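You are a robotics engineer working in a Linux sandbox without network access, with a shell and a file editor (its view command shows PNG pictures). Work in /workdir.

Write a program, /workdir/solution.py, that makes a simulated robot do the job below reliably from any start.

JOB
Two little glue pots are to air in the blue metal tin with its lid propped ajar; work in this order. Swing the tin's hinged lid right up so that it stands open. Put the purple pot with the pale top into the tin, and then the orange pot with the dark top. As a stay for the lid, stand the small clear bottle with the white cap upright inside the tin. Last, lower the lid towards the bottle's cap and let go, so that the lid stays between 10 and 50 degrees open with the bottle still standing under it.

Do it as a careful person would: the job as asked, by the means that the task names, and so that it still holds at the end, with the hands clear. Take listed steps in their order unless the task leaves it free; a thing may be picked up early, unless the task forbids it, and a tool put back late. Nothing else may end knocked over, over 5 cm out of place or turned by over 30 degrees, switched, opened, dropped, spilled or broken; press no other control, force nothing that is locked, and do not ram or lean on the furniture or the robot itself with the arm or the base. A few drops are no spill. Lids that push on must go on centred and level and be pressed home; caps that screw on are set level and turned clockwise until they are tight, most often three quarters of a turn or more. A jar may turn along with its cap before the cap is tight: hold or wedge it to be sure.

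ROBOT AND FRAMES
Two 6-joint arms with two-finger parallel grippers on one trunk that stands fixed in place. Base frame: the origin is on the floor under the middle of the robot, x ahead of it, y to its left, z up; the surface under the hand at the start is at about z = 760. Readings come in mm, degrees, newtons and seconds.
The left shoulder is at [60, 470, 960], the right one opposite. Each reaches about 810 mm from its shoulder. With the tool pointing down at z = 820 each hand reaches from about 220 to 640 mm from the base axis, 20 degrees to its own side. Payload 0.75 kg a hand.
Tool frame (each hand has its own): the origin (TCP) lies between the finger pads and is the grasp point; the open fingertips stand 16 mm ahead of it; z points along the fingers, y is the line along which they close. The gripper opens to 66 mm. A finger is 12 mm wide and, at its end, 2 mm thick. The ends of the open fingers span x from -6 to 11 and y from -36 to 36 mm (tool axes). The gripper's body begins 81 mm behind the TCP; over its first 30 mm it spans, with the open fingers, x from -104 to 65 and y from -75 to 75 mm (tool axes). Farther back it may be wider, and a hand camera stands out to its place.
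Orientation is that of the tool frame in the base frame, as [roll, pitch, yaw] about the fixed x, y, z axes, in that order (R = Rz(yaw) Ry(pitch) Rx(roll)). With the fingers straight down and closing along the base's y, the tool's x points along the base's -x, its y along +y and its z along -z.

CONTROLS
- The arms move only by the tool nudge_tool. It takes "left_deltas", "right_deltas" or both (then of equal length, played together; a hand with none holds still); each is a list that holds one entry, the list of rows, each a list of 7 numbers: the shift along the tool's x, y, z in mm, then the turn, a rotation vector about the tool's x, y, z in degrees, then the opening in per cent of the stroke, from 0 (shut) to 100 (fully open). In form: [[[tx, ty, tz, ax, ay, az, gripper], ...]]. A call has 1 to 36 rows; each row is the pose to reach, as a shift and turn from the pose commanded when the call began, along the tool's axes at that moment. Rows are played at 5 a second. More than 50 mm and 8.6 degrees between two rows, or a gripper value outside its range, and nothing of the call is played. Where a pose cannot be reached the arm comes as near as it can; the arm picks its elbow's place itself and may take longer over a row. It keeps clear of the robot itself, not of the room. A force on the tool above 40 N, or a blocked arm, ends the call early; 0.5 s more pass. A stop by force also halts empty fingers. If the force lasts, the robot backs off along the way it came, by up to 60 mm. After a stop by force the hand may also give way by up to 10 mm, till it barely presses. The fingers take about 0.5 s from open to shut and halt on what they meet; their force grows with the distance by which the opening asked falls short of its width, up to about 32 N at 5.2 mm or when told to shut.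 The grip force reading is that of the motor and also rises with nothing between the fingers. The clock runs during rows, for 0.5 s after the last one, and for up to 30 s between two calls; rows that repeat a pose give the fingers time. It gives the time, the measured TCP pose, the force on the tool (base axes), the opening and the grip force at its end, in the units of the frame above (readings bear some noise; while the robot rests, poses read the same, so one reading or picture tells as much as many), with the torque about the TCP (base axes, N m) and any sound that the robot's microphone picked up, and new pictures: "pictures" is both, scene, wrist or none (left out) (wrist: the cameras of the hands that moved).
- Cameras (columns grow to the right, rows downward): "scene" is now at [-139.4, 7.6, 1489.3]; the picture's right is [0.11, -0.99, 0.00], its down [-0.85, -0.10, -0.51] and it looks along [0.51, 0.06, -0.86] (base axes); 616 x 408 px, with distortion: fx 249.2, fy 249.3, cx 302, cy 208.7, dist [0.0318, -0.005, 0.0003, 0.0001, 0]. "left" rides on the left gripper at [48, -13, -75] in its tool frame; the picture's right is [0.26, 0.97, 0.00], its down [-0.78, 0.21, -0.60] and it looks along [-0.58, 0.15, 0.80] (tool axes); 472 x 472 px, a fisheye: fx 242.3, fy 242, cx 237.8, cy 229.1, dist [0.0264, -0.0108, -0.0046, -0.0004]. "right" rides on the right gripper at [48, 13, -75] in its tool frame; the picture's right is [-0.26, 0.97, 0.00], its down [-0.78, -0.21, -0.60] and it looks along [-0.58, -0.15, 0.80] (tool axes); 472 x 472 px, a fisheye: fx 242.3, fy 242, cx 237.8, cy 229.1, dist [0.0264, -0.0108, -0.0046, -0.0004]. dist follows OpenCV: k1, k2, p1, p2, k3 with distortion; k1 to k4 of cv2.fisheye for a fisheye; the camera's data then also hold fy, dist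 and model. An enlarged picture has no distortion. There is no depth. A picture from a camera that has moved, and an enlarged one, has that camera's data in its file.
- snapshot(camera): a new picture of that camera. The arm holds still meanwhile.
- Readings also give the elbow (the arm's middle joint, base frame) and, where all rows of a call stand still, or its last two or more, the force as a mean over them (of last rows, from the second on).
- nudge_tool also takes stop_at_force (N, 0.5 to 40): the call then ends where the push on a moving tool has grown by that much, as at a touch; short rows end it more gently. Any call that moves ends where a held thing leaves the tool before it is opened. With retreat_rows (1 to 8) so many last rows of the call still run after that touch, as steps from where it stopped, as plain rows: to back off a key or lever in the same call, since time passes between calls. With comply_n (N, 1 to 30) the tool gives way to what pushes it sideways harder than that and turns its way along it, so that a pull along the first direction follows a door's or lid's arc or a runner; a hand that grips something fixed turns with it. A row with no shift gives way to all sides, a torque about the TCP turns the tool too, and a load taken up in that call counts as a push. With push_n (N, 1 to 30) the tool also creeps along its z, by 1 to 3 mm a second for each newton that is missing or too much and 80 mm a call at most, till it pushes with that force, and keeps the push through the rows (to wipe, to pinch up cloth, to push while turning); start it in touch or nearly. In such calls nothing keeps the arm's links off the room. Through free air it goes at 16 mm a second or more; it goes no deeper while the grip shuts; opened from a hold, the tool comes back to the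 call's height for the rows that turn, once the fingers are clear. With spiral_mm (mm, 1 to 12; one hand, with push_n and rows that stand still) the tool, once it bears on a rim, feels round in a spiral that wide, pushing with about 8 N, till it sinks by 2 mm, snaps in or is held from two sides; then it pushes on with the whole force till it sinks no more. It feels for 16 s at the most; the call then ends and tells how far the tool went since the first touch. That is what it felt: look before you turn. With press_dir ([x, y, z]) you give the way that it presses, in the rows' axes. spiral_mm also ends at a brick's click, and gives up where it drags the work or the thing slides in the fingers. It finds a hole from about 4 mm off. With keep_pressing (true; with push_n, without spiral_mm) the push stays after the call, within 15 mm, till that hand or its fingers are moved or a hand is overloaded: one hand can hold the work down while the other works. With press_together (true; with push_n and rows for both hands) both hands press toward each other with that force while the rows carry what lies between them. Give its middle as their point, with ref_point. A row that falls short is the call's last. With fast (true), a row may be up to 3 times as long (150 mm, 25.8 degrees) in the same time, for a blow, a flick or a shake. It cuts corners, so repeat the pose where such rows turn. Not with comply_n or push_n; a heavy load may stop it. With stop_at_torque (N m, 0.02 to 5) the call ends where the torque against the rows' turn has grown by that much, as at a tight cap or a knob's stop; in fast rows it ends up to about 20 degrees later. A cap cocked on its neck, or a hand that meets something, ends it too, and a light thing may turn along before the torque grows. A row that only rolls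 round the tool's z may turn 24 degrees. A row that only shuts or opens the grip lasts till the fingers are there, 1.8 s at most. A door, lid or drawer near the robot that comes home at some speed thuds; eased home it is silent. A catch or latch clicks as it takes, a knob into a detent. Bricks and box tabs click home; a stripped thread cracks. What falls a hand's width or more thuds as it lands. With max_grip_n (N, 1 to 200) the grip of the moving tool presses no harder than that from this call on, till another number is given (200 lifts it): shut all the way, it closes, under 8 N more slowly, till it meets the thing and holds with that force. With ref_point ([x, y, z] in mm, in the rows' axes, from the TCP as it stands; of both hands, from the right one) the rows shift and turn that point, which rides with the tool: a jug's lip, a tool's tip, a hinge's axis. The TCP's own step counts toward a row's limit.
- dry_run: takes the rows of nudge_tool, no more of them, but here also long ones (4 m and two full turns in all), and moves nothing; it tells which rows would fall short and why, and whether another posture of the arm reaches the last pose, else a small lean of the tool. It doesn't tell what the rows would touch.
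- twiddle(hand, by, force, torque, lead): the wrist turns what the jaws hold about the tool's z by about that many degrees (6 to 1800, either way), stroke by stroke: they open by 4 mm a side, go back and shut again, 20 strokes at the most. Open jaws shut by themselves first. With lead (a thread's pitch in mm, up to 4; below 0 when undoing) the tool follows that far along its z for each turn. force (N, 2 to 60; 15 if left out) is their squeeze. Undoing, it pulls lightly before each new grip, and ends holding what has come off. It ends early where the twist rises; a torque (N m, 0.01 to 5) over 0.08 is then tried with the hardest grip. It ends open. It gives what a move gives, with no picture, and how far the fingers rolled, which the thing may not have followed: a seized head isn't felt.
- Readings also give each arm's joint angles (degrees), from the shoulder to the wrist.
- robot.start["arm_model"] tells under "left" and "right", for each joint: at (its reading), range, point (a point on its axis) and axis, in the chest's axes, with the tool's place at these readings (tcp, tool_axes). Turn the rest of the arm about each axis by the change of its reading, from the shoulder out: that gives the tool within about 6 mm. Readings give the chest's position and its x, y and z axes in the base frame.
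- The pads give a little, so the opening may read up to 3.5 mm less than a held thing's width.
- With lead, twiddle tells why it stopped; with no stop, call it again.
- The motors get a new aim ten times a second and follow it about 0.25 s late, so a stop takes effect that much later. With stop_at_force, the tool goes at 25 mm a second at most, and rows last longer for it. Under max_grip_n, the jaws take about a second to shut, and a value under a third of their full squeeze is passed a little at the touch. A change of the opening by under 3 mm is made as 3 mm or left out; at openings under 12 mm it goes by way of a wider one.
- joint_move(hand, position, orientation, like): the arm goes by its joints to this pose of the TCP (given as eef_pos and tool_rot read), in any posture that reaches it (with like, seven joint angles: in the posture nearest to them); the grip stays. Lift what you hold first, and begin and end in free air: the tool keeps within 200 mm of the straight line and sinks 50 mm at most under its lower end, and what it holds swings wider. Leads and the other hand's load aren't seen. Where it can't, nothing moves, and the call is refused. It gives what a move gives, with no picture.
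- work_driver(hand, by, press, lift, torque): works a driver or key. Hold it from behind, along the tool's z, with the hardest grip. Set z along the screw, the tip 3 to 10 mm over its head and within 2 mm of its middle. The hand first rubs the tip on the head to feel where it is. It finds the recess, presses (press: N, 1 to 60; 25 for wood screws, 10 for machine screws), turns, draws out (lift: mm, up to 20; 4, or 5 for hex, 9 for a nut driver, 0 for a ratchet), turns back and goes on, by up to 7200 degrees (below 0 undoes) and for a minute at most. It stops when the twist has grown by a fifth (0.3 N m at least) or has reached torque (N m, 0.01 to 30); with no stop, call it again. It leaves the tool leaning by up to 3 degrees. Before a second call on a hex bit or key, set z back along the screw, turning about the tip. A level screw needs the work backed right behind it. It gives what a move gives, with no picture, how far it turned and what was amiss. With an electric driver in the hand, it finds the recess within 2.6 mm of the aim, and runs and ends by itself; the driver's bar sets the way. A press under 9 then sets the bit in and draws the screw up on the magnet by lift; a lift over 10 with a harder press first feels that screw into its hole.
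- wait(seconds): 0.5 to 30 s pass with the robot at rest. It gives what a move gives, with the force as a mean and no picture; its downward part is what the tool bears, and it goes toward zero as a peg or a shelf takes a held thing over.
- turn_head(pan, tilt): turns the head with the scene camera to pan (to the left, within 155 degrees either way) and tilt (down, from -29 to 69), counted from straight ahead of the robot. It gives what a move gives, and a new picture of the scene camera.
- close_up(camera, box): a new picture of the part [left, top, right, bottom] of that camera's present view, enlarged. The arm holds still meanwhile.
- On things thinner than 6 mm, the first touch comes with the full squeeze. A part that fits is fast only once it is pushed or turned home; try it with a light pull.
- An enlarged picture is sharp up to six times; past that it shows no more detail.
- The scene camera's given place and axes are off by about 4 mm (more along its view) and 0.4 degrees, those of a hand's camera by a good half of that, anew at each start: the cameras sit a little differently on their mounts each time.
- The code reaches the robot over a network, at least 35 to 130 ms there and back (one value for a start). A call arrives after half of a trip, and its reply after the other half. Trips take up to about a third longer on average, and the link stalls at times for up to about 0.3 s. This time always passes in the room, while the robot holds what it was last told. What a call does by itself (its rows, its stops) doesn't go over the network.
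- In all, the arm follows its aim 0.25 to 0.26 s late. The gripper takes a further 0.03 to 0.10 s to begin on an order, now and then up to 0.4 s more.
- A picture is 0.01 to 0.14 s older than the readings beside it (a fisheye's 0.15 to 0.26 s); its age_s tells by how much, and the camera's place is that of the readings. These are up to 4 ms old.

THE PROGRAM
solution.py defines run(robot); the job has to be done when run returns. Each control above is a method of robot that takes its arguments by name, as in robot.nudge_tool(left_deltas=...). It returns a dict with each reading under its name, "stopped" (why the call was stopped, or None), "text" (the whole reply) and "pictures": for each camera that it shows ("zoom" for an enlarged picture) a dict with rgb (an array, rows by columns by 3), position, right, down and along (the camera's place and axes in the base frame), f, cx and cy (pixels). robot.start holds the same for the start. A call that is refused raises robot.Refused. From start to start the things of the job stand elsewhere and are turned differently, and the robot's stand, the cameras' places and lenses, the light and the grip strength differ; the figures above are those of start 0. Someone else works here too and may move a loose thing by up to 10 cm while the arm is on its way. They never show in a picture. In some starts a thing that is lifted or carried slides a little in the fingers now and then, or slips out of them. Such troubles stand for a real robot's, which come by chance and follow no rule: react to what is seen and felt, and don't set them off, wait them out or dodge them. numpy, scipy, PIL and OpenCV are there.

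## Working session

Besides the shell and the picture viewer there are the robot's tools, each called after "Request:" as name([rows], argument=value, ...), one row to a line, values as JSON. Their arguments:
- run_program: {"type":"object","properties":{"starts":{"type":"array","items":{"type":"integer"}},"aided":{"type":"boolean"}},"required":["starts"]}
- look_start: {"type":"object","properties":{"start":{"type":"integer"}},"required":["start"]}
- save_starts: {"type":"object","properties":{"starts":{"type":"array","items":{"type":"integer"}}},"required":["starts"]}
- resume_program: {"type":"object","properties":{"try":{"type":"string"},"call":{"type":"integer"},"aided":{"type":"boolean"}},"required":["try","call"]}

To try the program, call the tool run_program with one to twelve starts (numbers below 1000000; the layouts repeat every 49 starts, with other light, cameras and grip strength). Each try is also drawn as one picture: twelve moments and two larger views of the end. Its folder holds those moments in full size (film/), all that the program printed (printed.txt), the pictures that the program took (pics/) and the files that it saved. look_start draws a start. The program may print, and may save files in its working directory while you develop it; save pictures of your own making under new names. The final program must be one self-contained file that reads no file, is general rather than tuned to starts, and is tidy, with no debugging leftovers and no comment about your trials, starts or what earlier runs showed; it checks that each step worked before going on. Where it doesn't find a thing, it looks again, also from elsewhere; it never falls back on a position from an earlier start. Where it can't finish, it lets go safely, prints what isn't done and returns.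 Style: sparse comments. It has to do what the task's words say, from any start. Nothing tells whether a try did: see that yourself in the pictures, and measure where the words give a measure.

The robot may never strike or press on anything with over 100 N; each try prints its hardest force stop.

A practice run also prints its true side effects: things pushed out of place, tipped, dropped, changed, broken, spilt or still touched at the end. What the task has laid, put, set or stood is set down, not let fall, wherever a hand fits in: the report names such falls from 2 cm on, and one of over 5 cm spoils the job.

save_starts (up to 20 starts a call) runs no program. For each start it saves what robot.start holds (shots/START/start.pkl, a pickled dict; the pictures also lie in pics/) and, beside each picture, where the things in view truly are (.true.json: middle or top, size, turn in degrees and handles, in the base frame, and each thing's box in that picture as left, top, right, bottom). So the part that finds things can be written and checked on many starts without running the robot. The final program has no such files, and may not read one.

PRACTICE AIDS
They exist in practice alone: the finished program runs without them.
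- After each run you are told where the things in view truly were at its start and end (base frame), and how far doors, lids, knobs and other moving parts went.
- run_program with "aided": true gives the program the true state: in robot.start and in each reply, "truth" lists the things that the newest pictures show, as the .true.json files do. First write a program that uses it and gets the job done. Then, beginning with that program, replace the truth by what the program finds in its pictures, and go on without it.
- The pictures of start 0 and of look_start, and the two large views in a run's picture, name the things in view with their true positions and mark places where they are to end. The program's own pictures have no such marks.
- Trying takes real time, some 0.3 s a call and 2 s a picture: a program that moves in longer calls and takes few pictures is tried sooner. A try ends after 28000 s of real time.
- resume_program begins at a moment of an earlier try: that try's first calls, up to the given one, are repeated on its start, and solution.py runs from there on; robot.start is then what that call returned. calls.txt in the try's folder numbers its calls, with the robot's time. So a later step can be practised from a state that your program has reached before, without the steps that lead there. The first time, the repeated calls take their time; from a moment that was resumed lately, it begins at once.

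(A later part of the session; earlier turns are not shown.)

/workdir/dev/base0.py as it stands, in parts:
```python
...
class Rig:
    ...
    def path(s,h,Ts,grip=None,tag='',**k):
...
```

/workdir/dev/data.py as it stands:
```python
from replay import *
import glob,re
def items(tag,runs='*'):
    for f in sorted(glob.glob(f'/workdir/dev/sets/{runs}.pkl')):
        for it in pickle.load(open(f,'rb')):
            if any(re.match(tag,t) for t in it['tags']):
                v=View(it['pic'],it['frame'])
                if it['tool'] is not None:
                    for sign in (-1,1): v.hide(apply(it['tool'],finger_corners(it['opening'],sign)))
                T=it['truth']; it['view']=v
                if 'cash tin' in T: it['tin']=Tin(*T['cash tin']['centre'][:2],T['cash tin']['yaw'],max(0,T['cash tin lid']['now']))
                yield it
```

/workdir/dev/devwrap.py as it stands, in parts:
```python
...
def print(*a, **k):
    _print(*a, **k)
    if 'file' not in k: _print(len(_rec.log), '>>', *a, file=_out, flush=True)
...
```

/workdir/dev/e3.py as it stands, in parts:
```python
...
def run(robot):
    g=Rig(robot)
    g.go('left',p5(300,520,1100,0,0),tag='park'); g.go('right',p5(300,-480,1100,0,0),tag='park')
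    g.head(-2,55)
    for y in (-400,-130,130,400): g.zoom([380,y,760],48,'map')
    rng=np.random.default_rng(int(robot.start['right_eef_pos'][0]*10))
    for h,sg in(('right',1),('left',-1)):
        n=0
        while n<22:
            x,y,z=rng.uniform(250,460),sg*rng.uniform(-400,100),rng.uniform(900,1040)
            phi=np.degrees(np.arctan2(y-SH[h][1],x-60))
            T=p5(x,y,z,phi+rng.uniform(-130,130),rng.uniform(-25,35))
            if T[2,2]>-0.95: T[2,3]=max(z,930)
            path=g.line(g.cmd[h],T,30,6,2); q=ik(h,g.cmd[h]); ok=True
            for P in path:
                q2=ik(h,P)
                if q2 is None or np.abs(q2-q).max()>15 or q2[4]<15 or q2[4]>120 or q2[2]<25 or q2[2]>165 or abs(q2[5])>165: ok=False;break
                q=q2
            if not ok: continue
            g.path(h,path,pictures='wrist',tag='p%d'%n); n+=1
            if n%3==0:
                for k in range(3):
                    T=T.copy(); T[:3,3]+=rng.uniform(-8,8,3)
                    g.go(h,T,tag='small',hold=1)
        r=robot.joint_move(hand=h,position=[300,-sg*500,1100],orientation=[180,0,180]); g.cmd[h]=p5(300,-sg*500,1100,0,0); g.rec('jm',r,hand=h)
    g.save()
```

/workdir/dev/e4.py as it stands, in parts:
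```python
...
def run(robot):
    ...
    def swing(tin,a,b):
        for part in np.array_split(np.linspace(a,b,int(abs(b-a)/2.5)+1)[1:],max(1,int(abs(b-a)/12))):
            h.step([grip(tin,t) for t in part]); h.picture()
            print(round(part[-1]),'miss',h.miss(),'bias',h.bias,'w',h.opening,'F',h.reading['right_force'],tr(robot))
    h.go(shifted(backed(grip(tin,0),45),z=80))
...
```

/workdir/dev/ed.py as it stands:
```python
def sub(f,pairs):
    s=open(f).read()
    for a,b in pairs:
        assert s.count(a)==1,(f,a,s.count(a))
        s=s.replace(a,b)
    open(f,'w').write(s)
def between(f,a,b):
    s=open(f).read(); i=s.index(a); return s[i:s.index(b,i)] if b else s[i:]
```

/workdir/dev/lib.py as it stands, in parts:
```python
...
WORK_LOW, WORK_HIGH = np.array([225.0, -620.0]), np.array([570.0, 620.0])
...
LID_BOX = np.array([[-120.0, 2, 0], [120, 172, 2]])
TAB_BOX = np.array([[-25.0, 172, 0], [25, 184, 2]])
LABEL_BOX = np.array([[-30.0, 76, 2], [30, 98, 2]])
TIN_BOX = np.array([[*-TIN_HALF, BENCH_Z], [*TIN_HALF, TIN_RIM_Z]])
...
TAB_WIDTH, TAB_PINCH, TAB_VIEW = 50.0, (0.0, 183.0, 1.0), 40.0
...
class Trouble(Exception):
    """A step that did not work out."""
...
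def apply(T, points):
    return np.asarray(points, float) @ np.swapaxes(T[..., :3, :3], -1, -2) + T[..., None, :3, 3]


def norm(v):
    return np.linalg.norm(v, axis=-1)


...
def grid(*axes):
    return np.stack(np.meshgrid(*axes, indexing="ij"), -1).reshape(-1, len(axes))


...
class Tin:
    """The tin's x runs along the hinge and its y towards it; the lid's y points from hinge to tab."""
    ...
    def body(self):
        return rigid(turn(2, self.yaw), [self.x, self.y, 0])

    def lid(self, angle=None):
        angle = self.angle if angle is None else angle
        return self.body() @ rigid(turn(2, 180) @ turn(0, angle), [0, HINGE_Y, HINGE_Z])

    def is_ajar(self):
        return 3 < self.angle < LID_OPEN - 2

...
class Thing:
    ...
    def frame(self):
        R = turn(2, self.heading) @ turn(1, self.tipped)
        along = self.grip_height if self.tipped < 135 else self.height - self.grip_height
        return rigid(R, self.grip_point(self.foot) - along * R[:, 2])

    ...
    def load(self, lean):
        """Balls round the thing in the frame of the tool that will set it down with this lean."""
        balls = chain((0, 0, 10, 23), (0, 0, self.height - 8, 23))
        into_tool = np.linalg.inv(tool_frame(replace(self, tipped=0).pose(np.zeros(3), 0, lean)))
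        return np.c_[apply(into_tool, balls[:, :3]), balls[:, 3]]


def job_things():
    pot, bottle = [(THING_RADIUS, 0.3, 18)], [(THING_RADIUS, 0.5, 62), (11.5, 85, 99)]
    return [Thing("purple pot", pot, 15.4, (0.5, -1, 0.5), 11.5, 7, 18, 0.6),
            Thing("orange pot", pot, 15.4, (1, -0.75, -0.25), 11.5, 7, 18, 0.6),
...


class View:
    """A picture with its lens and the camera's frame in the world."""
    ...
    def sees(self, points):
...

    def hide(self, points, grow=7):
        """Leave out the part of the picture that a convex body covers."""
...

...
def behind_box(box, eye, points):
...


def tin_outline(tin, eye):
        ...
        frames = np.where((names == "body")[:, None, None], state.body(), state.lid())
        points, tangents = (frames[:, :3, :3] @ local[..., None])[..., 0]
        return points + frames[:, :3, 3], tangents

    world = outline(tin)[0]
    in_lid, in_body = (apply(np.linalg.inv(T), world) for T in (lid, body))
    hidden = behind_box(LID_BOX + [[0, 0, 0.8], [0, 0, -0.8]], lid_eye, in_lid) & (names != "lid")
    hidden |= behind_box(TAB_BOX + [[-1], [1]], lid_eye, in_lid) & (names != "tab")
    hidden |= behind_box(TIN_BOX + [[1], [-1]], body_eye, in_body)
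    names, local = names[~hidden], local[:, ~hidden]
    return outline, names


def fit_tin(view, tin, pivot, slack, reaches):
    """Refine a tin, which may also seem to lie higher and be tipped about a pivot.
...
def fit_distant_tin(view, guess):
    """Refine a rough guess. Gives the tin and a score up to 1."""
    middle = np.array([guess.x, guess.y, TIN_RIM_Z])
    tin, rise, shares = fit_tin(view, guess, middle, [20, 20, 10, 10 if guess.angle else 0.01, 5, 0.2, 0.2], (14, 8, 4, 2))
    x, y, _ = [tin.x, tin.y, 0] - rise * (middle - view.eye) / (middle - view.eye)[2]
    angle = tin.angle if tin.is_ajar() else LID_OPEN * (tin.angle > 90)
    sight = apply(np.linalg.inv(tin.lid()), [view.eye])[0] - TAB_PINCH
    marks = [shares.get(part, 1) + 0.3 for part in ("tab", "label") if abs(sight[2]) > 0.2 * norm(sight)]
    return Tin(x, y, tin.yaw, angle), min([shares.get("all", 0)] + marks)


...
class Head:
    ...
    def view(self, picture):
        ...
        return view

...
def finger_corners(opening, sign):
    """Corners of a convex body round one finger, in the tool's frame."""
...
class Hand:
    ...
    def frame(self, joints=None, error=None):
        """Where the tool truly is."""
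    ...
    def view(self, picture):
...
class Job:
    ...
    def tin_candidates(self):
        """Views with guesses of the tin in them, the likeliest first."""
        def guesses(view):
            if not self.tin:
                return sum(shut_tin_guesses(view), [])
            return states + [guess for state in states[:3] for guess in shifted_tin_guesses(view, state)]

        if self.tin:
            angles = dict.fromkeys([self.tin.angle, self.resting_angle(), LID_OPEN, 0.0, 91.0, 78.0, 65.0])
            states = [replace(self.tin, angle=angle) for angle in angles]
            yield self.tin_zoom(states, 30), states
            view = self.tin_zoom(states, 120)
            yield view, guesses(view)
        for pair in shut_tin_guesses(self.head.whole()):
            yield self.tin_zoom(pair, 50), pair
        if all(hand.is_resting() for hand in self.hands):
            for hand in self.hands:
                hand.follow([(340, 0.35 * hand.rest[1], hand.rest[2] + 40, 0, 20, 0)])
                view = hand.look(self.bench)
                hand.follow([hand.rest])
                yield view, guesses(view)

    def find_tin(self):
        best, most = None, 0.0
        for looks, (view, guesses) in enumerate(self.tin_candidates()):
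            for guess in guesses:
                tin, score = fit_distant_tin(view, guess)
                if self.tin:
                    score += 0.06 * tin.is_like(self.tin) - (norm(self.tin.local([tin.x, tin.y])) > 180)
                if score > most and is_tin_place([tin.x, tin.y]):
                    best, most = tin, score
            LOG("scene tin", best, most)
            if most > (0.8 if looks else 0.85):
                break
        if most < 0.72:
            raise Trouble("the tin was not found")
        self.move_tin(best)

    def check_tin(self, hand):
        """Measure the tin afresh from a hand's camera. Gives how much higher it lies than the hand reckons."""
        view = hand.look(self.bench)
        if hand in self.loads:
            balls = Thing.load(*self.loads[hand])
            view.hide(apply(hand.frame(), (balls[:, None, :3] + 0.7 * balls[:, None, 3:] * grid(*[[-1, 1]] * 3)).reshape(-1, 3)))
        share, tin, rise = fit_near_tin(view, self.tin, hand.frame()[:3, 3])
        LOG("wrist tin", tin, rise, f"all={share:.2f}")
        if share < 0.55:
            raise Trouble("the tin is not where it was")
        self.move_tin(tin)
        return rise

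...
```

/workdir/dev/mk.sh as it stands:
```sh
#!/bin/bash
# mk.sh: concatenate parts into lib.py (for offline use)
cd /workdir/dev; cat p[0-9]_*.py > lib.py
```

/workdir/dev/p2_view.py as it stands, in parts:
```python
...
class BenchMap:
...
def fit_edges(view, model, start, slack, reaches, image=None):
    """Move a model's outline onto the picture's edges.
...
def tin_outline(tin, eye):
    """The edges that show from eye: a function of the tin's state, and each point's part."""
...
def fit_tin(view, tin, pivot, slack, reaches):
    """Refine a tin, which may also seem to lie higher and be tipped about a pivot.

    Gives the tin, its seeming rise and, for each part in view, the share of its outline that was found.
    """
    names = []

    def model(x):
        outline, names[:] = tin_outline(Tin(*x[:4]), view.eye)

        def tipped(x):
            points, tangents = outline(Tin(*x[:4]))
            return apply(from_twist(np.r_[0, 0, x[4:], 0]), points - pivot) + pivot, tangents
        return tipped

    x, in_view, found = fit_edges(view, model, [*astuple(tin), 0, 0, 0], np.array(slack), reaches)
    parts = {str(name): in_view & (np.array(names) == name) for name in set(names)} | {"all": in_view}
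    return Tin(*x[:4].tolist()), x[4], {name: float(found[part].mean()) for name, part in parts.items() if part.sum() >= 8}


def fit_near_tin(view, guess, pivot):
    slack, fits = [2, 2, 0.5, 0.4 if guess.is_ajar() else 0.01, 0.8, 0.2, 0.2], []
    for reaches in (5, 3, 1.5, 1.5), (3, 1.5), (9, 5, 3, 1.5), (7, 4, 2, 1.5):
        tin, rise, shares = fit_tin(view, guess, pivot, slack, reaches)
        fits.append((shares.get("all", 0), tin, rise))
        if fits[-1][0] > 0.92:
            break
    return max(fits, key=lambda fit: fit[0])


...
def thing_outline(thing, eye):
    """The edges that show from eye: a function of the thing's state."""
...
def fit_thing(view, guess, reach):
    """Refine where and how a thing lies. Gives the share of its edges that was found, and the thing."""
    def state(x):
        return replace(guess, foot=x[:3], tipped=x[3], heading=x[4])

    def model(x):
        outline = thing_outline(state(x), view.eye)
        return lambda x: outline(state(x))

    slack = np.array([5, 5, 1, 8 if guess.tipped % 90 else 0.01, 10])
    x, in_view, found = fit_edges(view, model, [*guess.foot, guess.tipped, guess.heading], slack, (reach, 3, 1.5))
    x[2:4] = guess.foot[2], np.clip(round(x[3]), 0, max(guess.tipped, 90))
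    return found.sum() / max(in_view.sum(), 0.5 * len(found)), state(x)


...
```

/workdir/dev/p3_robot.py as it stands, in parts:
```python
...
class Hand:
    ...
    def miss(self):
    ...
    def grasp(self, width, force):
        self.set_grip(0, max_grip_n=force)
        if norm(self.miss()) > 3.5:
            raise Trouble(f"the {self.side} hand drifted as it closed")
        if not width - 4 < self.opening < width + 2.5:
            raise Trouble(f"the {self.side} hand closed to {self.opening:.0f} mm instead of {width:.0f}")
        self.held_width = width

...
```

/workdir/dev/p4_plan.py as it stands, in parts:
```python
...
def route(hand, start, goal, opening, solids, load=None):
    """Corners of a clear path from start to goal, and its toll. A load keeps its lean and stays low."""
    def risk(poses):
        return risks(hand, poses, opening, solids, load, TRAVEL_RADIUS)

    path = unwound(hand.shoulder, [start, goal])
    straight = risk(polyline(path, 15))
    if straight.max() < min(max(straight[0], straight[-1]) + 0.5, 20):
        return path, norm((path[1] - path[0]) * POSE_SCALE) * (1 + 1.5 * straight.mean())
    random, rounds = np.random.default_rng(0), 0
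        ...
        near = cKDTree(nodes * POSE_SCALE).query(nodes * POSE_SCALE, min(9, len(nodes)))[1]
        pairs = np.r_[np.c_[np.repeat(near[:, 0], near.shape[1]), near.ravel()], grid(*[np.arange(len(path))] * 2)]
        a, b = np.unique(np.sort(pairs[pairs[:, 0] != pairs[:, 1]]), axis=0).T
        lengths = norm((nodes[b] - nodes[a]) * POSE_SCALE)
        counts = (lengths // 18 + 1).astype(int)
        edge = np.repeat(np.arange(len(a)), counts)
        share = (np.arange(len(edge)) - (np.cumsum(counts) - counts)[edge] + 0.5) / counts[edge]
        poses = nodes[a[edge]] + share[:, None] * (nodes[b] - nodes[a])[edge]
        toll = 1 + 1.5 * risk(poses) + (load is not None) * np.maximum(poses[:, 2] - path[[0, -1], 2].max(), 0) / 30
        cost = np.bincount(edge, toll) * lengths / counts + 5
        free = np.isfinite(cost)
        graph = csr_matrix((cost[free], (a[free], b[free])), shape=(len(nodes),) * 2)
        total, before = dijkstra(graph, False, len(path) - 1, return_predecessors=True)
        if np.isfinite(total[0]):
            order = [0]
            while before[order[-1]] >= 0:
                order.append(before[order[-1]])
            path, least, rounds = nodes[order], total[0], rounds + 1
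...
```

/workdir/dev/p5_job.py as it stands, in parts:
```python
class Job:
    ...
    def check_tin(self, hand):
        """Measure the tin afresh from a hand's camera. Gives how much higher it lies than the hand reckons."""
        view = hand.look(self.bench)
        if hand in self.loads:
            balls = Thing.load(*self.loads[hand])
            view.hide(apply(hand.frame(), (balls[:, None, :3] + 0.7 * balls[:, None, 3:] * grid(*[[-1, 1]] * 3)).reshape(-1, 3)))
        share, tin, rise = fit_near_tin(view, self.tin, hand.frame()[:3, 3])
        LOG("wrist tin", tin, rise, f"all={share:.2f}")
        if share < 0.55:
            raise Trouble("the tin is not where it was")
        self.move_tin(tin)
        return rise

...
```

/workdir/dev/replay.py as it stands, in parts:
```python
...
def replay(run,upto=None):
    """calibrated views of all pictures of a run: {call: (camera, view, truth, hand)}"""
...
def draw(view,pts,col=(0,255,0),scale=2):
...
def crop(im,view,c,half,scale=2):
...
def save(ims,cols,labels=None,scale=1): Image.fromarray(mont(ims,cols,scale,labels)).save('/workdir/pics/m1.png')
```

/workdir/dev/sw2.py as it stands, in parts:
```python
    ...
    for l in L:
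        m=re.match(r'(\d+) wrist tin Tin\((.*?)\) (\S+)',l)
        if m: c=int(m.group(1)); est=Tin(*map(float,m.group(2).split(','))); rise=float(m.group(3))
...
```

```bash
cd /workdir/dev; (python mkset.py 018 019 > /dev/null &  python mkset.py 021 020 > /dev/null; wait); ls sets | wc -l; cat > h4.py <<'E'
# scene tin regression: first zoom with all angle hypotheses
from data import *
import lib
res=[]
for it in items('scene tin',sys.argv[1] if len(sys.argv)>1 else '*'):
    if it['cam']!='scene' or 'tin' not in it or it['call']<44 or 'zoom' not in str(it['pic'].get('model','zoom') or 'zoom'): continue
    tin=it['tin']; v=it['view']
    if not v.sees(apply(tin.body(),grid(*TIN_BOX.T))).all(): continue
    rest=tin.angle if 5<tin.angle<60 else 19.
    hyp=[]
    for a in dict.fromkeys([105.,rest,0.,98.,91.,84.,77.,70.]):
        t,s=fit_distant_tin(v,replace(tin,angle=a)); hyp.append((s,t.angle,norm([t.x-tin.x,t.y-tin.y])))
    hyp=np.array(hyp); ok=(abs(hyp[:,1]-tin.angle)<3)&(hyp[:,2]<12)
    res.append((it['run'],it['call'],tin.angle,hyp[ok,0].max(initial=0),hyp[~ok,0].max(initial=0),hyp[~ok][hyp[~ok,0].argmax(),1]))
R=np.array([r[2:] for r in res]); np.set_printoptions(precision=2)
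print(len(R),'true pct',np.percentile(R[:,1],[0,2,10,50]),'false pct',np.percentile(R[:,2],[50,90,98,100]),'margin',np.percentile(R[:,1]-R[:,2],[0,2,10,50]))
for r in sorted(res,key=lambda r:min(r[3]-r[4]-.1,r[3]-.75))[:14]: print(r[0],r[1],np.array(r[2:]))
E
time python h4.py
```

```text
50
397 true pct [0.47 0.6  0.63 0.86] false pct [0.64 0.76 0.83 0.87] margin [-0.21 -0.11 -0.04  0.23]
021_start237 59 [105.     0.6    0.81  88.96]
021_start237 71 [105.     0.6    0.8   89.06]
021_start237 80 [105.     0.6    0.79  89.06]
018_start164 124 [105.     0.47   0.47  98.34]
021_start237 79 [105.     0.6    0.77  89.08]
021_start237 70 [105.     0.63   0.78  89.28]
021_start237 58 [105.     0.63   0.77  89.22]
020_start223 59 [105.     0.67   0.79  82.6 ]
020_start223 112 [105.     0.67   0.78  82.64]
019_start207 246 [105.     0.6    0.7  101.43]
016_start117 98 [105.     0.74   0.84  97.88]
021_start234 151 [105.     0.57   0.37   0.  ]
021_start234 152 [105.     0.57   0.64 102.  ]
021_start234 172 [105.     0.57   0.37   0.  ]
real	3m39.688s
user	3m35.627s
sys	0m3.525s
```

```bash
cd /workdir/dev; python - <<'E'
from ed import *
sub('p2_view.py',[("""    hidden |= behind_box(TIN_BOX + [[1], [-1]], body_eye, in_body)
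""","""    hidden |= behind_box(TIN_BOX + [[1], [-1]], body_eye, in_body)
    hidden |= behind_box(HINGE_BOX, lid_eye, 3 * in_lid - 2 * lid_eye) & (names != "body") & (tin.angle > 8)
""")])
sub('p1_geom.py',[("TAB_BOX = ","HINGE_BOX = np.array([[-125.0, -6, -6], [125, 6, 6]])\nTAB_BOX = ")])
E
./mk.sh; cat > h5.py <<'E'
from data import *
import lib
res=[]; k=int(sys.argv[1]); n=0
ft=lib.fit_tin; last=[]
def spy(*a): r=ft(*a); last[:]=[r[2]]; return r
lib.fit_tin=spy
for it in items('scene tin','*'):
    if it['cam']!='scene' or 'tin' not in it or it['call']<44 or it['pic'].get('model'): continue
    tin=it['tin']; v=it['view']
    if not v.sees(apply(tin.body(),grid(*TIN_BOX.T))).all(): continue
    n+=1
    if n%2!=k: continue
    rest=tin.angle if 5<tin.angle<60 else 19.
    hyp=[]
    for a in dict.fromkeys([105.,rest,0.,98.,91.,84.,77.,70.]):
        t,s=fit_distant_tin(v,replace(tin,angle=a)); hyp.append((a,s,t.angle,norm([t.x-tin.x,t.y-tin.y]),last[0]))
    res.append((it['run'],it['call'],tin.angle,hyp))
pickle.dump(res,open(f'/tmp/h5_{k}.pkl','wb'))
E
export OMP_NUM_THREADS=1 OPENBLAS_NUM_THREADS=1; python h5.py 0 & python h5.py 1; wait
cat > h6.py <<'E'
import pickle,numpy as np
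np.set_printoptions(precision=2,suppress=True)
res=sum((pickle.load(open(f'/tmp/h5_{k}.pkl','rb')) for k in (0,1)),[])
def ev(name,f,show=0):
    R=[]
    for run,call,ang,hyp in res:
        s=np.array([f(h) for h in hyp]); ok=np.array([abs(h[2]-ang)<3.2 and h[3]<12 for h in hyp])
        R.append((s[ok].max(initial=0),s[~ok].max(),run,call,ang,hyp[np.flatnonzero(~ok)[s[~ok].argmax()]],hyp[np.flatnonzero(ok)[s[ok].argmax()]] if ok.any() else None))
    A=np.array([r[:2] for r in R])
    print(name,len(A),'true',np.percentile(A[:,0],[0,2,10,50]),'false',np.percentile(A[:,1],[50,90,98,100]),'margin',np.percentile(A[:,0]-A[:,1],[0,2,10,50]))
    g=lambda h:f"{h[0]:.0f}>{h[2]:.0f} "+' '.join(f'{k[0]}{v:.2f}' for k,v in sorted(h[4].items())) if h else ''
    for r in sorted(R,key=lambda r:min(r[0]-r[1]-.1,r[0]-.75))[:show]: print('  ',r[2][:3],r[2][9:],r[3],f'{r[4]:.0f} {r[0]:.2f} {r[1]:.2f} | T',g(r[6]),'| F',g(r[5]))
ev('old',lambda h:h[1])
ev('all',lambda h:h[4]['all'] if h[2]>8 else h[1])
ev('lid',lambda h:min(h[4]['all'],h[4].get('lid',0)+.05) if h[2]>8 else h[1])
ev('mean',lambda h:(h[4].get('body',0)+h[4].get('lid',0))/2 if h[2]>8 else h[1])
ev('min',lambda h:min(h[4].get('body',0)+.05,h[4].get('lid',0)) if h[2]>8 else h[1],16)
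E
python h6.py
```

```text
old 397 true [0.57 0.6  0.63 0.88] false [0.61 0.73 0.81 0.85] margin [-0.17 -0.08  0.02  0.24]
all 397 true [0.73 0.77 0.78 0.88] false [0.62 0.73 0.81 0.85] margin [-0.03  0.03  0.11  0.27]
lid 397 true [0.65 0.72 0.77 0.88] false [0.41 0.53 0.59 0.73] margin [0.17 0.22 0.28 0.44]
mean 397 true [0.72 0.76 0.81 0.89] false [0.61 0.68 0.75 0.81] margin [-0.05  0.08  0.17  0.27]
min 397 true [0.6  0.67 0.72 0.85] false [0.4  0.52 0.6  0.68] margin [0.09 0.18 0.27 0.44]
   020 223 112 105 0.60 0.44 | T 105>105 a0.77 b0.98 l0.60 t0.37 | F 19>18 a0.44 b0.89 l0.00 l0.44 t0.10
   020 223 59 105 0.63 0.42 | T 105>105 a0.78 b0.98 l0.63 t0.33 | F 19>19 a0.41 b0.83 l0.00 l0.42 t0.07
   018 157 176 105 0.64 0.33 | T 105>105 a0.85 b0.97 l0.64 t0.83 | F 0>0 a0.60 b0.56 l0.03 l0.89 t0.23
   016 102 103 105 0.65 0.40 | T 105>105 a0.74 b0.79 l0.65 t0.77 | F 19>30 a0.39 b0.90 l0.00 l0.40 t0.10
   020 223 115 105 0.65 0.44 | T 105>105 a0.83 b0.90 l0.65 t0.90 | F 19>19 a0.42 b0.85 l0.00 l0.44 t0.03
   018 157 196 105 0.66 0.42 | T 105>105 a0.84 b0.96 l0.66 t0.80 | F 0>0 a0.59 b0.56 l0.12 l0.86 t0.17
   014 33 115 105 0.67 0.57 | T 105>105 a0.82 b0.62 l1.00 l0.87 t1.00 | F 84>88 a0.52 b1.00 l0.00 l0.57 t0.00
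   016 102 60 105 0.67 0.31 | T 105>105 a0.74 b0.78 l0.67 t0.73 | F 77>77 a0.56 b0.82 l0.31 t0.40
   018 157 197 105 0.67 0.46 | T 105>105 a0.85 b0.95 l0.67 t0.83 | F 0>0 a0.67 b0.56 l0.16 l0.95 t0.30
   018 157 84 105 0.67 0.36 | T 105>105 a0.83 b0.93 l0.67 t0.80 | F 0>0 a0.60 b0.52 l0.06 l0.90 t0.17
   020 223 62 105 0.67 0.47 | T 105>105 a0.84 b0.90 l0.67 t0.90 | F 19>18 a0.45 b0.89 l0.03 l0.47 t0.03
   018 165 94 105 0.68 0.55 | T 98>105 a0.77 b0.88 l0.68 t0.50 | F 0>0 a0.67 b0.93 l0.25 l0.76 t0.57
   014 33 168 105 0.68 0.56 | T 105>105 a0.84 b0.63 l1.00 l0.90 t1.00 | F 84>88 a0.52 b1.00 l0.00 l0.56 t0.03
   019 202 109 105 0.68 0.30 | T 105>105 a0.87 b0.63 l1.00 l0.96 t1.00 | F 0>0 a0.39 b0.62 l0.00 l0.57 t0.00
   018 195 156 20 0.69 0.34 | T 20>19 a0.88 b0.64 l1.00 l0.97 t1.00 | F 105>105 a0.63 b0.81 l0.34 t0.60
   018 157 132 105 0.69 0.39 | T 105>105 a0.84 b0.94 l0.69 t0.80 | F 0>0 a0.59 b0.52 l0.09 l0.89 t0.13
```

```bash
cd /workdir/dev; python - <<'E'
from ed import *
sub('p2_view.py',[("""    sight = apply(np.linalg.inv(tin.lid()), [view.eye])[0] - TAB_PINCH
    marks = [shares.get(part, 1) + 0.3 for part in ("tab", "label") if abs(sight[2]) > 0.2 * norm(sight)]
""","""    marks = [shares.get("lid", 0) + 0.08] if angle > 8 else [shares.get(part, 1) + 0.3 for part in ("tab", "label")]
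""")])
sub('p5_job.py',[("LID_OPEN, 0.0, 91.0, 78.0, 65.0])","LID_OPEN, 0.0, *range(98, 65, -7)])")])
E
./mk.sh; cat > h7.py <<'E'
from data import *
import lib
res=[]; k=int(sys.argv[1]); n=0; rng=np.random.default_rng(k)
def near(v,g,p):
    slack, fits = [2, 2, 0.5, 0.4 if g.is_ajar() else 0.01, 0.8, 0.2, 0.2], []
    for reaches in (5, 3, 1.5, 1.5), (3, 1.5), (9, 5, 3, 1.5), (7, 4, 2, 1.5):
        fits.append(fit_tin(v, g, p, slack, reaches))
        if fits[-1][2].get('all',0)>.92: break
    return max(fits,key=lambda f:f[2].get('all',0))
for it in items('wrist tin','*'):
    if 'tin' not in it or it['run']<'016': continue
    n+=1
    if n%2!=k: continue
    v=it['view']; tin=it['tin']; p=it['tool'][:3,3]; loaded=it['opening']<45
    if loaded:
        v.hide(apply(it['tool'],grid([-22,28],[-22,22],[-25,60])))
    m=re.match(r'wrist tin Tin\((.*?)\) (\S+)',[t for t in it['tags'] if t.startswith('wrist')][0]); t=Tin(*map(float,m.group(1).split(',')))
    if norm([t.x-tin.x,t.y-tin.y])>11: t=tin
    t=replace(t,angle=105. if tin.angle>103 else tin.angle*(tin.angle>3))
    g=Tin(t.x+rng.normal()*1.5,t.y+rng.normal()*1.5,t.yaw+rng.normal()*.4,t.angle)
    good=near(v,g,p); bad=[]
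    tab=lambda t: apply(t.lid(),[TAB_PINCH])[0]
    for j in range(3):
        a=rng.uniform(0,360); r=rng.uniform(20,100)
        g=Tin(t.x+r*np.cos(a),t.y+r*np.sin(a),t.yaw,t.angle) if j or t.angle<60 or loaded else replace(t,angle=t.angle-rng.uniform(7,15))
        f=near(v,g,p); bad.append((norm(tab(f[0])-tab(good[0])),f[2],j))
    sight=apply(np.linalg.inv(t.lid()),[v.eye])[0]-TAB_PINCH
    res.append((it['run'],it['call'],t.angle,loaded,sight[2]/norm(sight),good[2],bad))
pickle.dump(res,open(f'/tmp/h7_{k}.pkl','wb'))
E
export OMP_NUM_THREADS=1 OPENBLAS_NUM_THREADS=1; python h7.py 0 & python h7.py 1; wait
cat > h8.py <<'E'
import pickle,numpy as np
np.set_printoptions(precision=2,suppress=True)
res=sum((pickle.load(open(f'/tmp/h7_{k}.pkl','rb')) for k in (0,1)),[])
g=lambda h:' '.join(f'{k[:2]}{v:.2f}' for k,v in sorted(h.items()))
for name,sel in (('shut',lambda r:not r[3] and r[2]<60),('open',lambda r:not r[3] and r[2]>60),('loaded',lambda r:r[3])):
    R=[r for r in res if sel(r)]
    for fn,f in (('all',lambda s:s.get('all',0)),('tab',lambda s:min(s.get('all',0),s.get('tab',0 if name!='loaded' else 1)+.1)),('lt',lambda s:min(s.get('all',0),s.get('lid',1)+.2,s.get('tab',1)+.2))):
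        G=[f(r[5]) for r in R]; B=[f(b[1]) for r in R for b in r[6] if b[0]>5]
        print(name,fn,len(G),'true',np.percentile(G,[0,2,5,10,50]),'false',np.percentile(B,[50,90,95,98,100]))
    for r in sorted(R,key=lambda r:f(r[5]))[:5]: print('    ',r[0][:3],r[0][9:],r[1],r[2],f'{r[4]:.2f}',g(r[5]))
    for b,r in sorted(((b,r) for r in R for b in r[6] if b[0]>5),key=lambda p:-f(p[0][1]))[:3]: print('   F',r[0][:3],r[0][9:],r[1],r[2],f'{r[4]:.2f} {b[0]:.0f}',b[2],g(b[1]))
E
python h8.py
```

```text
shut all 111 true [0.03 0.69 0.8  0.92 0.98] false [0.32 0.73 0.81 0.91 1.  ]
shut tab 111 true [0.03 0.68 0.76 0.92 0.98] false [0.19 0.65 0.75 0.86 0.94]
shut lt 111 true [0.03 0.66 0.8  0.92 0.98] false [0.27 0.73 0.81 0.91 1.  ]
     021 231 47 0 0.98 al0.03 bo0.00 li0.07 ta0.00
     019 203 67 0 0.18 al0.69 bo1.00 li0.45 ta1.00
     020 219 68 0 0.17 al0.68 bo0.94 li0.45 ta1.00
     016 105 48 0 0.18 al0.70 bo0.88 li0.54 ta0.90
     016 121 47 0 0.18 al0.74 bo0.94 li0.73 ta0.63
   F 020 215 79 0 0.03 78 0 al1.00 li1.00
   F 020 219 87 0 0.04 52 0 al0.94 bo0.88 li0.97
   F 016 117 50 0 0.43 7 2 al0.94 bo1.00 li0.97 ta0.87
open all 81 true [0.   0.32 0.83 0.85 0.97] false [0.41 0.73 0.85 0.89 0.95]
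open tab 81 true [0.   0.06 0.83 0.85 0.97] false [0.36 0.71 0.83 0.89 0.95]
open lt 81 true [0.   0.28 0.83 0.85 0.97] false [0.36 0.71 0.85 0.89 0.95]
     016 142 75 84.6 -0.79 
     016 142 73 84.6 -0.78 
     021 237 66 105.0 -0.08 al0.54 bo0.60 li0.27 ta1.00
     016 116 127 105.0 0.53 al0.83 bo0.56 la1.00 li0.84 ta0.97
     021 237 204 97.9 0.02 al0.83 bo0.79 li0.92
   F 021 219 150 105.0 -0.97 5 0 al0.95 li0.93 ta0.97
   F 016 121 147 105.0 -0.97 15 0 al0.93 li0.88 ta0.97
   F 021 237 236 97.9 0.98 17 1 al0.90 li1.00 ta0.79
loaded all 105 true [0.   0.76 0.79 0.87 0.94] false [0.33 0.65 0.73 0.87 1.  ]
loaded tab 105 true [0.   0.72 0.77 0.86 0.94] false [0.33 0.65 0.73 0.87 1.  ]
loaded lt 105 true [0.   0.31 0.71 0.83 0.94] false [0.31 0.63 0.73 0.87 1.  ]
     016 142 121 82.0 -0.52 
     021 230 114 105.0 -0.77 al0.78 bo0.95 li0.80 ta0.09
     018 186 133 105.0 -0.48 al0.87 bo1.00 li0.11
     018 167 123 105.0 -0.94 al0.72 bo0.98 li0.12 ta0.97
     018 173 74 98.2 -0.69 al0.76 bo0.84 li0.33
   F 018 191 93 105.0 -0.76 20 2 al1.00 bo1.00
   F 018 182 92 105.0 -0.72 50 2 al1.00 bo1.00
   F 018 195 114 105.0 -0.52 17 1 al0.96 bo0.98
```

```bash
cd /workdir/dev; python - <<'E'
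from ed import *
sub('p2_view.py',[("""    names = []

    def model(x):
        outline, names[:] = tin_outline(Tin(*x[:4]), view.eye)
""","""    parts = {}

    def model(x):
        outline, names = tin_outline(Tin(*x[:4]), view.eye)
        along = np.abs(outline(tin)[1] @ tin.body()[:3, 0]) > 0.7
        parts.update({name: names == name for name in ("lid", "tab", "label")}, along=along, across=~along, all=True)
"""),
("""    parts = {str(name): in_view & (np.array(names) == name) for name in set(names)} | {"all": in_view}
    return Tin(*x[:4].tolist()), x[4], {name: float(found[part].mean()) for name, part in parts.items() if part.sum() >= 8}
""","""    shares = {name: found[part & in_view].mean() for name, part in parts.items() if (part & in_view).sum() >= 6}
    return Tin(*x[:4].tolist()), x[4], shares
""")])
E
./mk.sh; export OMP_NUM_THREADS=1 OPENBLAS_NUM_THREADS=1; python h7.py 0 & python h7.py 1; wait
python - <<'E'
s=open('h8.py').read()
i=s.index("    for fn,f in"); j=s.index("        G=")
s=s[:i]+"""    for fn,f in (('all',lambda s:s.get('all',0)),('dir',lambda s:min(s.get('all',0),s.get('along',0)+.2,s.get('across',0)+.2))):\n"""+s[j:]
s=s.replace("k[:2]","k[:3]").replace("[:5]","[:7]")
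open('h8.py','w').write(s)
E
python h8.py
```

```text
shut all 111 true [0.03 0.69 0.8  0.92 0.98] false [0.32 0.73 0.81 0.91 1.  ]
shut dir 111 true [0.03 0.2  0.69 0.82 0.98] false [0.27 0.56 0.69 0.83 0.94]
     021 231 47 0 0.98 acr0.00 all0.03 alo0.04 lid0.07 tab0.00
     020 219 104 0 0.11 all0.96 alo0.95 lid0.88 tab1.00
     020 219 121 0 0.11 all0.94 alo0.94 lid0.85 tab1.00
     020 228 47 0 0.94 all0.95 alo0.94 tab1.00
     020 219 68 0 0.17 acr0.80 all0.68 alo0.65 lid0.45 tab1.00
     019 203 67 0 0.18 acr0.93 all0.69 alo0.65 lid0.45 tab1.00
     016 105 48 0 0.18 acr0.82 all0.70 alo0.67 lid0.54 tab0.90
   F 016 117 50 0 0.43 7 2 acr1.00 all0.94 alo0.92 lid0.97 tab0.87
   F 020 219 104 0 0.11 18 2 acr1.00 all0.92 alo0.91 lid0.84 tab1.00
   F 016 114 49 0 0.47 8 2 acr1.00 all0.92 alo0.90 lid0.93 tab0.96
open all 81 true [0.   0.32 0.83 0.85 0.97] false [0.41 0.73 0.85 0.89 0.95]
open dir 81 true [0.   0.32 0.83 0.85 0.97] false [0.37 0.63 0.75 0.88 0.95]
     016 142 75 84.6 -0.79 
     016 142 73 84.6 -0.78 
     021 237 66 105.0 -0.08 acr0.58 all0.54 alo0.51 lid0.27 tab1.00
     016 116 127 105.0 0.53 acr0.97 all0.83 alo0.74 lab1.00 lid0.84 tab0.97
     021 237 204 97.9 0.02 acr1.00 all0.83 alo0.77 lid0.92
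     018 186 145 105.0 0.40 acr0.90 all0.84 alo0.79 lid0.88 tab0.97
     016 124 127 105.0 -0.98 acr0.78 all0.84 alo0.88 lid1.00 tab1.00
   F 021 219 150 105.0 -0.97 5 0 acr0.81 all0.95 alo1.00 lid0.93 tab0.97
   F 016 121 147 105.0 -0.97 15 0 acr0.86 all0.93 alo0.95 lid0.88 tab0.97
   F 021 230 128 105.0 -0.99 19 0 acr0.75 all0.89 alo0.96 lid0.86 tab0.93
loaded all 105 true [0.   0.76 0.79 0.87 0.94] false [0.33 0.65 0.73 0.87 1.  ]
loaded dir 105 true [0.   0.2  0.2  0.2  0.91] false [0.2  0.51 0.58 0.71 0.96]
     016 142 121 82.0 -0.52 
     016 102 93 105.0 -0.75 all0.93 alo0.92 lid0.75
     016 113 101 105.0 -0.71 all0.95 alo1.00
     016 114 130 105.0 -0.89 all0.86 alo0.84
     016 124 94 105.0 -0.70 acr1.00 all1.00
     018 155 73 105.0 -0.74 acr1.00 all1.00
     018 186 93 105.0 -0.72 acr1.00 all1.00
   F 018 195 114 105.0 -0.52 17 1 acr0.86 all0.96 alo1.00
   F 021 219 134 105.0 -0.65 25 1 acr0.75 all0.82 alo0.88
   F 019 207 114 105.0 -0.68 20 1 acr0.81 all0.78 alo0.76
```

```bash
cd /workdir/dev; python - <<'E'
from ed import *
sub('p2_view.py',[("""        fits.append((shares.get("all", 0), tin, rise))
""","""        fits.append((min(shares.get("all", 0), shares.get("along", 1) + 0.2, shares.get("across", 1) + 0.2), tin, rise))
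""")])
sub('p5_job.py',[("share < 0.55","share < 0.65")])
E
./mk.sh; cat > h9.py <<'E'
from replay import *
V=replay('021_start234',190)
ims=[]
for c in (164,166,184,186):
    cam,view,T,h=V[c]
    b=job_things()[2]; b.foot=np.array([247.6,50.6,760]); s,f=fit_thing(view,b,5); print(c,s,f.foot,len(h.sightings))
    ims.append(draw(view,thing_outline(b,view.eye)(b)[0],scale=1))
save(ims,4,scale=.8)
st,log=pickle.load(open('/workdir/runs/021_start234/log.pkl','rb'))
h=V[186][3]
for i in (186,187,188,189,190):
    if 'right_eef_pos' in log[i-1][2]:
        h.reading=log[i-1][2]; print(i,log[i-1][0],h.frame()[:3,3],h.joints,h.reading['right_force'],h.opening)
E
python h9.py; grep "^16[4-6] " ../runs/021_start234/log.txt
```

```text
164 0.9153846153846154 [247.9  50.5 760. ] 24
166 0.25 [240.   48.4 760. ] 24
184 0.8372093023255814 [247.3  51.4 760. ] 24
186 0.9612403100775194 [247.5  50.7 760. ] 24
187 nudge_tool [246.1  52.5 819.9] [ 68.6  45.4  66.5   6.9  60.7 -55.3] [-3.6, -10.8, 2.4] 66.1
188 nudge_tool [245.9  52.2 817.7] [ 68.6  45.5  66.8   6.9  60.3 -55.3] [-1.2, 1.1, 0.0] 32.7
189 nudge_tool [246.   52.3 817.8] [ 68.6  45.5  66.7   6.9  60.3 -55.3] [3.2, 7.4, -1.1] 48.6
190 nudge_tool [244.1  53.7 898.7] [ 68.9  40.1  60.7   6.1  71.5 -53.3] [0.4, 3.5, -7.6] 48.6
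164 fit bottle 0.92 [247.8  50.4 760. ] 0.00 -95.85
166 fit bottle 0.22 [236.7  46.8 760. ] 0.00 -101.91
166 spot bottle 0.86 [248.7  51.  760. ] False
166 fit bottle 0.30 [239.8  48.  760. ] 0.00 -86.70
166 fallen bottle 0.71 [262.9  84.5 760. ] 43.00 209.11
166 fit bottle 0.66 [262.9  84.5 760. ] 43.00 209.11
166 >> Trying to put the bottle into the tin: the bottle is not where it should be.
```

View /workdir/pics/m1.png

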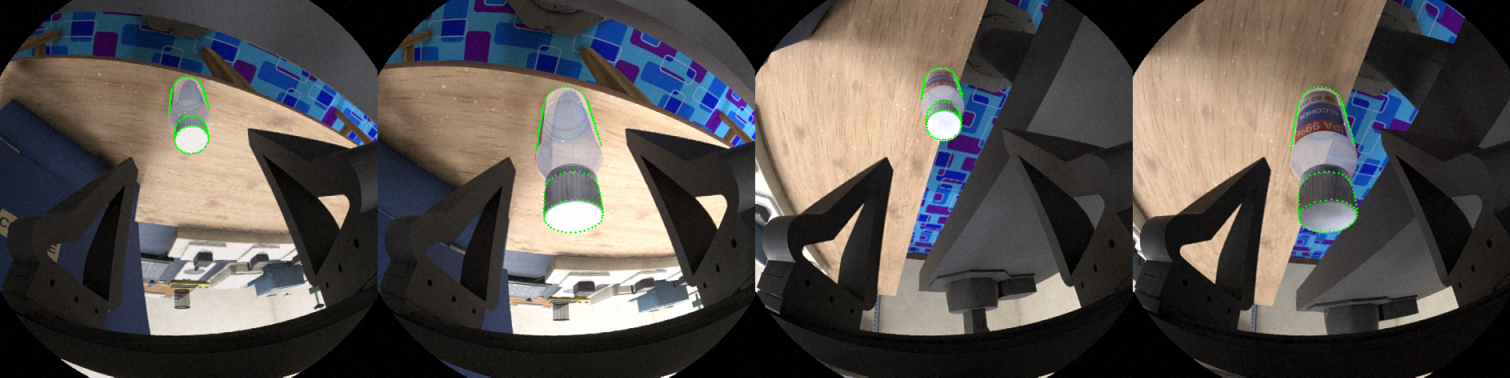

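```bash
cd /workdir/dev; python - <<'E'
from ed import *
sub('p2_view.py',[("""    x, in_view, found = fit_edges(view, model, [*guess.foot, guess.tipped, guess.heading], slack, (reach, 3, 1.5))
    x[2:4] = guess.foot[2], np.clip(round(x[3]), 0, max(guess.tipped, 90))
    return found.sum() / max(in_view.sum(), 0.5 * len(found)), state(x)
""","""    fits = []
    for reaches in (reach, 3, 1.5), (2, 1.5):
        x, in_view, found = fit_edges(view, model, [*guess.foot, guess.tipped, guess.heading], slack, reaches)
        x[2:4] = guess.foot[2], np.clip(round(x[3]), 0, max(guess.tipped, 90))
        fits.append((found.sum() / max(in_view.sum(), 0.5 * len(found)), state(x)))
    return max(fits, key=lambda fit: fit[0])
""")])
sub('p3_robot.py',[("        if norm(self.miss()) > 3.5:\n            raise Trouble(f\"the {self.side} hand drifted","        if norm(self.miss()) > 5:\n            raise Trouble(f\"the {self.side} hand drifted")])
sub('p4_plan.py',[("""        toll = 1 + 1.5 * risk(poses) + (load is not None) * np.maximum(poses[:, 2] - path[[0, -1], 2].max(), 0) / 30
""","""        exposure = np.maximum(poses[:, 2] - path[[0, -1], 2].max(), 0) / 30 + np.maximum(WORK_LOW[0] + 50 - poses[:, 0], 0) / 15
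        toll = 1 + 1.5 * risk(poses) + (load is not None) * exposure
"""),("A load keeps its lean and stays low.","A load keeps its lean and stays low over the bench.")])
E
./mk.sh; grep -l "lost its hold\|left the tool" ../runs/0{13,14,15,16,17,18,21}*/log.txt | while read f; do echo $f; grep -B3 -A1 "left the tool" $f | cut -c1-110 | grep -v "spot\|at t"; done 2>/dev/null | head -90; cat g5.py
```

```text
../runs/014_start17/log.txt
52   T cash tin lid 11.50
52   T cash tin [426.0, -62.0, 795.0] 55.00 0
52 lid 12.43 [0.5 2.7 1.9] 49.90
53   # nudge_tool ['heard: thud', 'stopped in row 7 (right hand): the held thing left the tool; the commanded 
53   T cash tin lid -0.00
53   T cash tin [429.0, -59.0, 795.0] 56.00 0
53 >> Trouble: the right hand was stopped: stopped in row 7 (right hand): the held thing left the tool; the co
59 scene tin Tin(429.0,-60.4,55.5,-0.0) all=0.81 body=0.44 label=1.00 lid=0.97 tab=0.33
--
94   T cash tin lid 88.20
94   T cash tin [428.0, -60.0, 795.0] 54.00 0
94 lid 87.06 [ 1.8 -2.9 -4.1] 49.90
95   # nudge_tool ['stopped in row 4 (right hand): the held thing left the tool; the commanded pose is now the
95   T cash tin lid 105.00
95   T cash tin [427.0, -59.0, 795.0] 54.00 0
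95 >> Trouble: the right hand was stopped: stopped in row 4 (right hand): the held thing left the tool; the co
102 scene tin Tin(423.4,-57.0,54.1,-0.0) all=0.58 body=0.59 label=0.53 lid=0.74 tab=0.03
../runs/015_start38/log.txt
56 wrist tin Tin(409.8,-124.8,56.6,0.0) 0.12 all=0.89 label=0.88 lid=0.88 tab=1.00
58 >> tip y 182.5 z 4.9 x -0.6 -> 26.7
61 wrist tin Tin(409.5,-124.7,56.6,0.0) 0.18 all=0.87 body=0.62 label=0.88 lid=0.82 tab=1.00
63   # nudge_tool ['stopped in row 6 (right hand): the held thing left the tool; the commanded pose is now the
63   T cash tin [416.0, -126.0, 795.0] 58.00 0
../runs/016_start113/log.txt
../runs/016_start116/log.txt
129   T uv glue pot [454.0, -72.0, 773.0]  0
129   T cash tin [474.0, -65.0, 795.0] -159.00 0
129   T frame glue pot [483.0, -24.0, 773.0]  0
130   # nudge_tool ['stopped in row 25 (right hand): the held thing left the tool; the commanded pose is now t
130   T cash tin lid 14.50
../runs/016_start142/log.txt
51   T cash tin [420.0, -66.0, 795.0] 55.00 0
52   T cash tin lid 51.70
53   # nudge_tool ['stopped in row 24 (right hand): the held thing left the tool; the commanded pose is now th
53   T cash tin lid 84.60
../runs/017_start142/log.txt
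72   T cash tin lid 83.10
72   T cash tin [419.0, -75.0, 795.0] 49.00 0
72 part [ 370.8  -38.1 1020.   144.8   20.7   -4. ] [-2.   0.7  3.6] 49.00 [15.2, 15.4, 12.1]
74   # nudge_tool ['stopped in row 4 (right hand): the held thing left the tool; the commanded pose is now the
74   T cash tin lid 85.00
../runs/018_start173/log.txt
53   T cash tin lid 52.40
53   T cash tin [465.0, -16.0, 795.0] -142.00 0
54   # nudge_tool ['stopped in row 20 (left hand): the held thing left the tool; the commanded pose is now the
54   T cash tin lid 98.20
../runs/018_start182/log.txt
49 wrist tin Tin(406.5,-70.8,61.6,-0.0) -0.56 all=1.00
53   T cash tin [410.0, -72.0, 795.0] 62.00 0
54   # nudge_tool ['stopped in row 3 (right hand): the held thing left the tool; the commanded pose is now the
54 >> Trouble: the right hand has lost its hold
../runs/021_start234/log.txt
143   T alcohol bottle [279.0, 94.0, 808.0]  0
143 width 32.70
144   T alcohol bottle [258.0, 75.0, 860.0]  3
145   # nudge_tool ['stopped in row 7 (right hand): the held thing left the tool; the commanded pose is now th
145   T alcohol bottle [249.0, 50.0, 808.0]  0
from replay import *
for run,name,k,lo,hi in (('019_start202','uv glue pot',0,76,108),('019_start205','uv glue pot',0,77,112),('019_start207','alcohol bottle',2,205,260)):
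    V=replay(run,hi)
    for i,(cam,v,T,h) in V.items():
        if i<lo or cam=='scene': continue
        c=np.array(T[name]['centre'],float); tin=Tin(*T['cash tin']['centre'][:2],T['cash tin']['yaw'],105.); t0=time.time()
        out=[]
        for j,th in enumerate(job_things()):
            f=find_fallen(v,th,np.maximum(v.eye[:2]-220,WORK_LOW),np.minimum(v.eye[:2]+220,WORK_HIGH),tin.floor_z)
            out.append('*'*(j==k)+(f'{f[0][0]:.2f} {f[0][1].foot[:2].round()} {f[0][1].tipped:.0f}/{f[0][1].heading:.0f}' if f else '-'))
        print(run[4:],i,c[:2],T[name].get('tilt'),int(v.sees(c[None])[0]),' | '.join(out),'%.1fs'%(time.time()-t0),flush=True)
```

```bash
cd /workdir/dev; cat > h10.py <<'E'
from data import *
import itertools
N={'uv glue pot':0,'frame glue pot':1,'alcohol bottle':2}
S=[]
for f in sorted(glob.glob('sets/0[12][90]_*.pkl')):
    run=f[5:-4]; st,log=pickle.load(open(f'/workdir/runs/{run}/log.pkl','rb'))
    caps={}; last=None
    for i,(n,k,r) in enumerate(log,1):
        for t in r.get('truth') or []:
            if t['name']=='lid': last=t['centre']
        caps[i]=last
    for it in pickle.load(open(f,'rb')):
        T=it['truth']
        if it['cam']=='scene' or it['opening']<45 or 'cash tin' not in T: continue
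        if not any(T[n].get('tilt',0)>10 for n in N if n in T): continue
        it['cap']=caps[it['call']]; S.append(it)
pickle.dump(S,open('sets/fallen.dat','wb'))
ims=[];lab=[]
for run,g in itertools.groupby(S,lambda it:it['run']):
    g=list(g)
    for n in N:
        vs=[]
        for it in g:
            t=it['truth'].get(n)
            if not t or t.get('tilt',0)<10 or t['centre'][2]>830 or t['centre'][2]<750: continue
            v=View(it['pic'],it['frame'])
            for sign in (-1,1): v.hide(apply(it['tool'],finger_corners(it['opening'],sign)))
            c=np.array(t['centre'],float)
            if v.sees(c[None])[0] and norm(c-v.eye)<420: vs.append((norm(c-v.eye),it['call'],v,c,t['tilt']))
        if not vs: continue
        print(run,n,len(vs),vs[-1][3],vs[-1][4])
        vs.sort(key=lambda x:x[0])
        for d,call,v,c,tl in [vs[0],vs[len(vs)//2],vs[-1]]:
            h=int((75 if 'bot' in n else 45)*242/d)*2
            ims.append(cv2.resize(crop(cv2.resize(v.rgb.astype(np.uint8),None,fx=2,fy=2),v,c,h),(160,160))); lab.append(f'{run[9:]} {call} {d:.0f}')
save(ims,9,lab)
E
python h10.py
```

```text
019_start202 uv glue pot 12 [ 405. -332.  769.] 180
019_start205 uv glue pot 10 [393.  12. 781.] 90
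019_start207 alcohol bottle 5 [494.  60. 804.] 43
020_start213 frame glue pot 8 [499. -53. 781.] 90
020_start213 alcohol bottle 7 [362. -91. 781.] 90
020_start215 uv glue pot 6 [626. -65. 777.] 90
020_start215 frame glue pot 5 [ 319. -280.  769.] 180
020_start217 alcohol bottle 9 [404.  89. 777.] 90
020_start222 alcohol bottle 11 [385. 140. 777.] 90
020_start223 frame glue pot 5 [ 292. -232.  769.] 180
020_start223 alcohol bottle 7 [401. 110. 777.] 90
020_start226 uv glue pot 8 [ 303. -197.  769.] 180
020_start226 alcohol bottle 7 [223.  35. 776.] 79
020_start228 uv glue pot 10 [ 354. -290.  773.] 180
```

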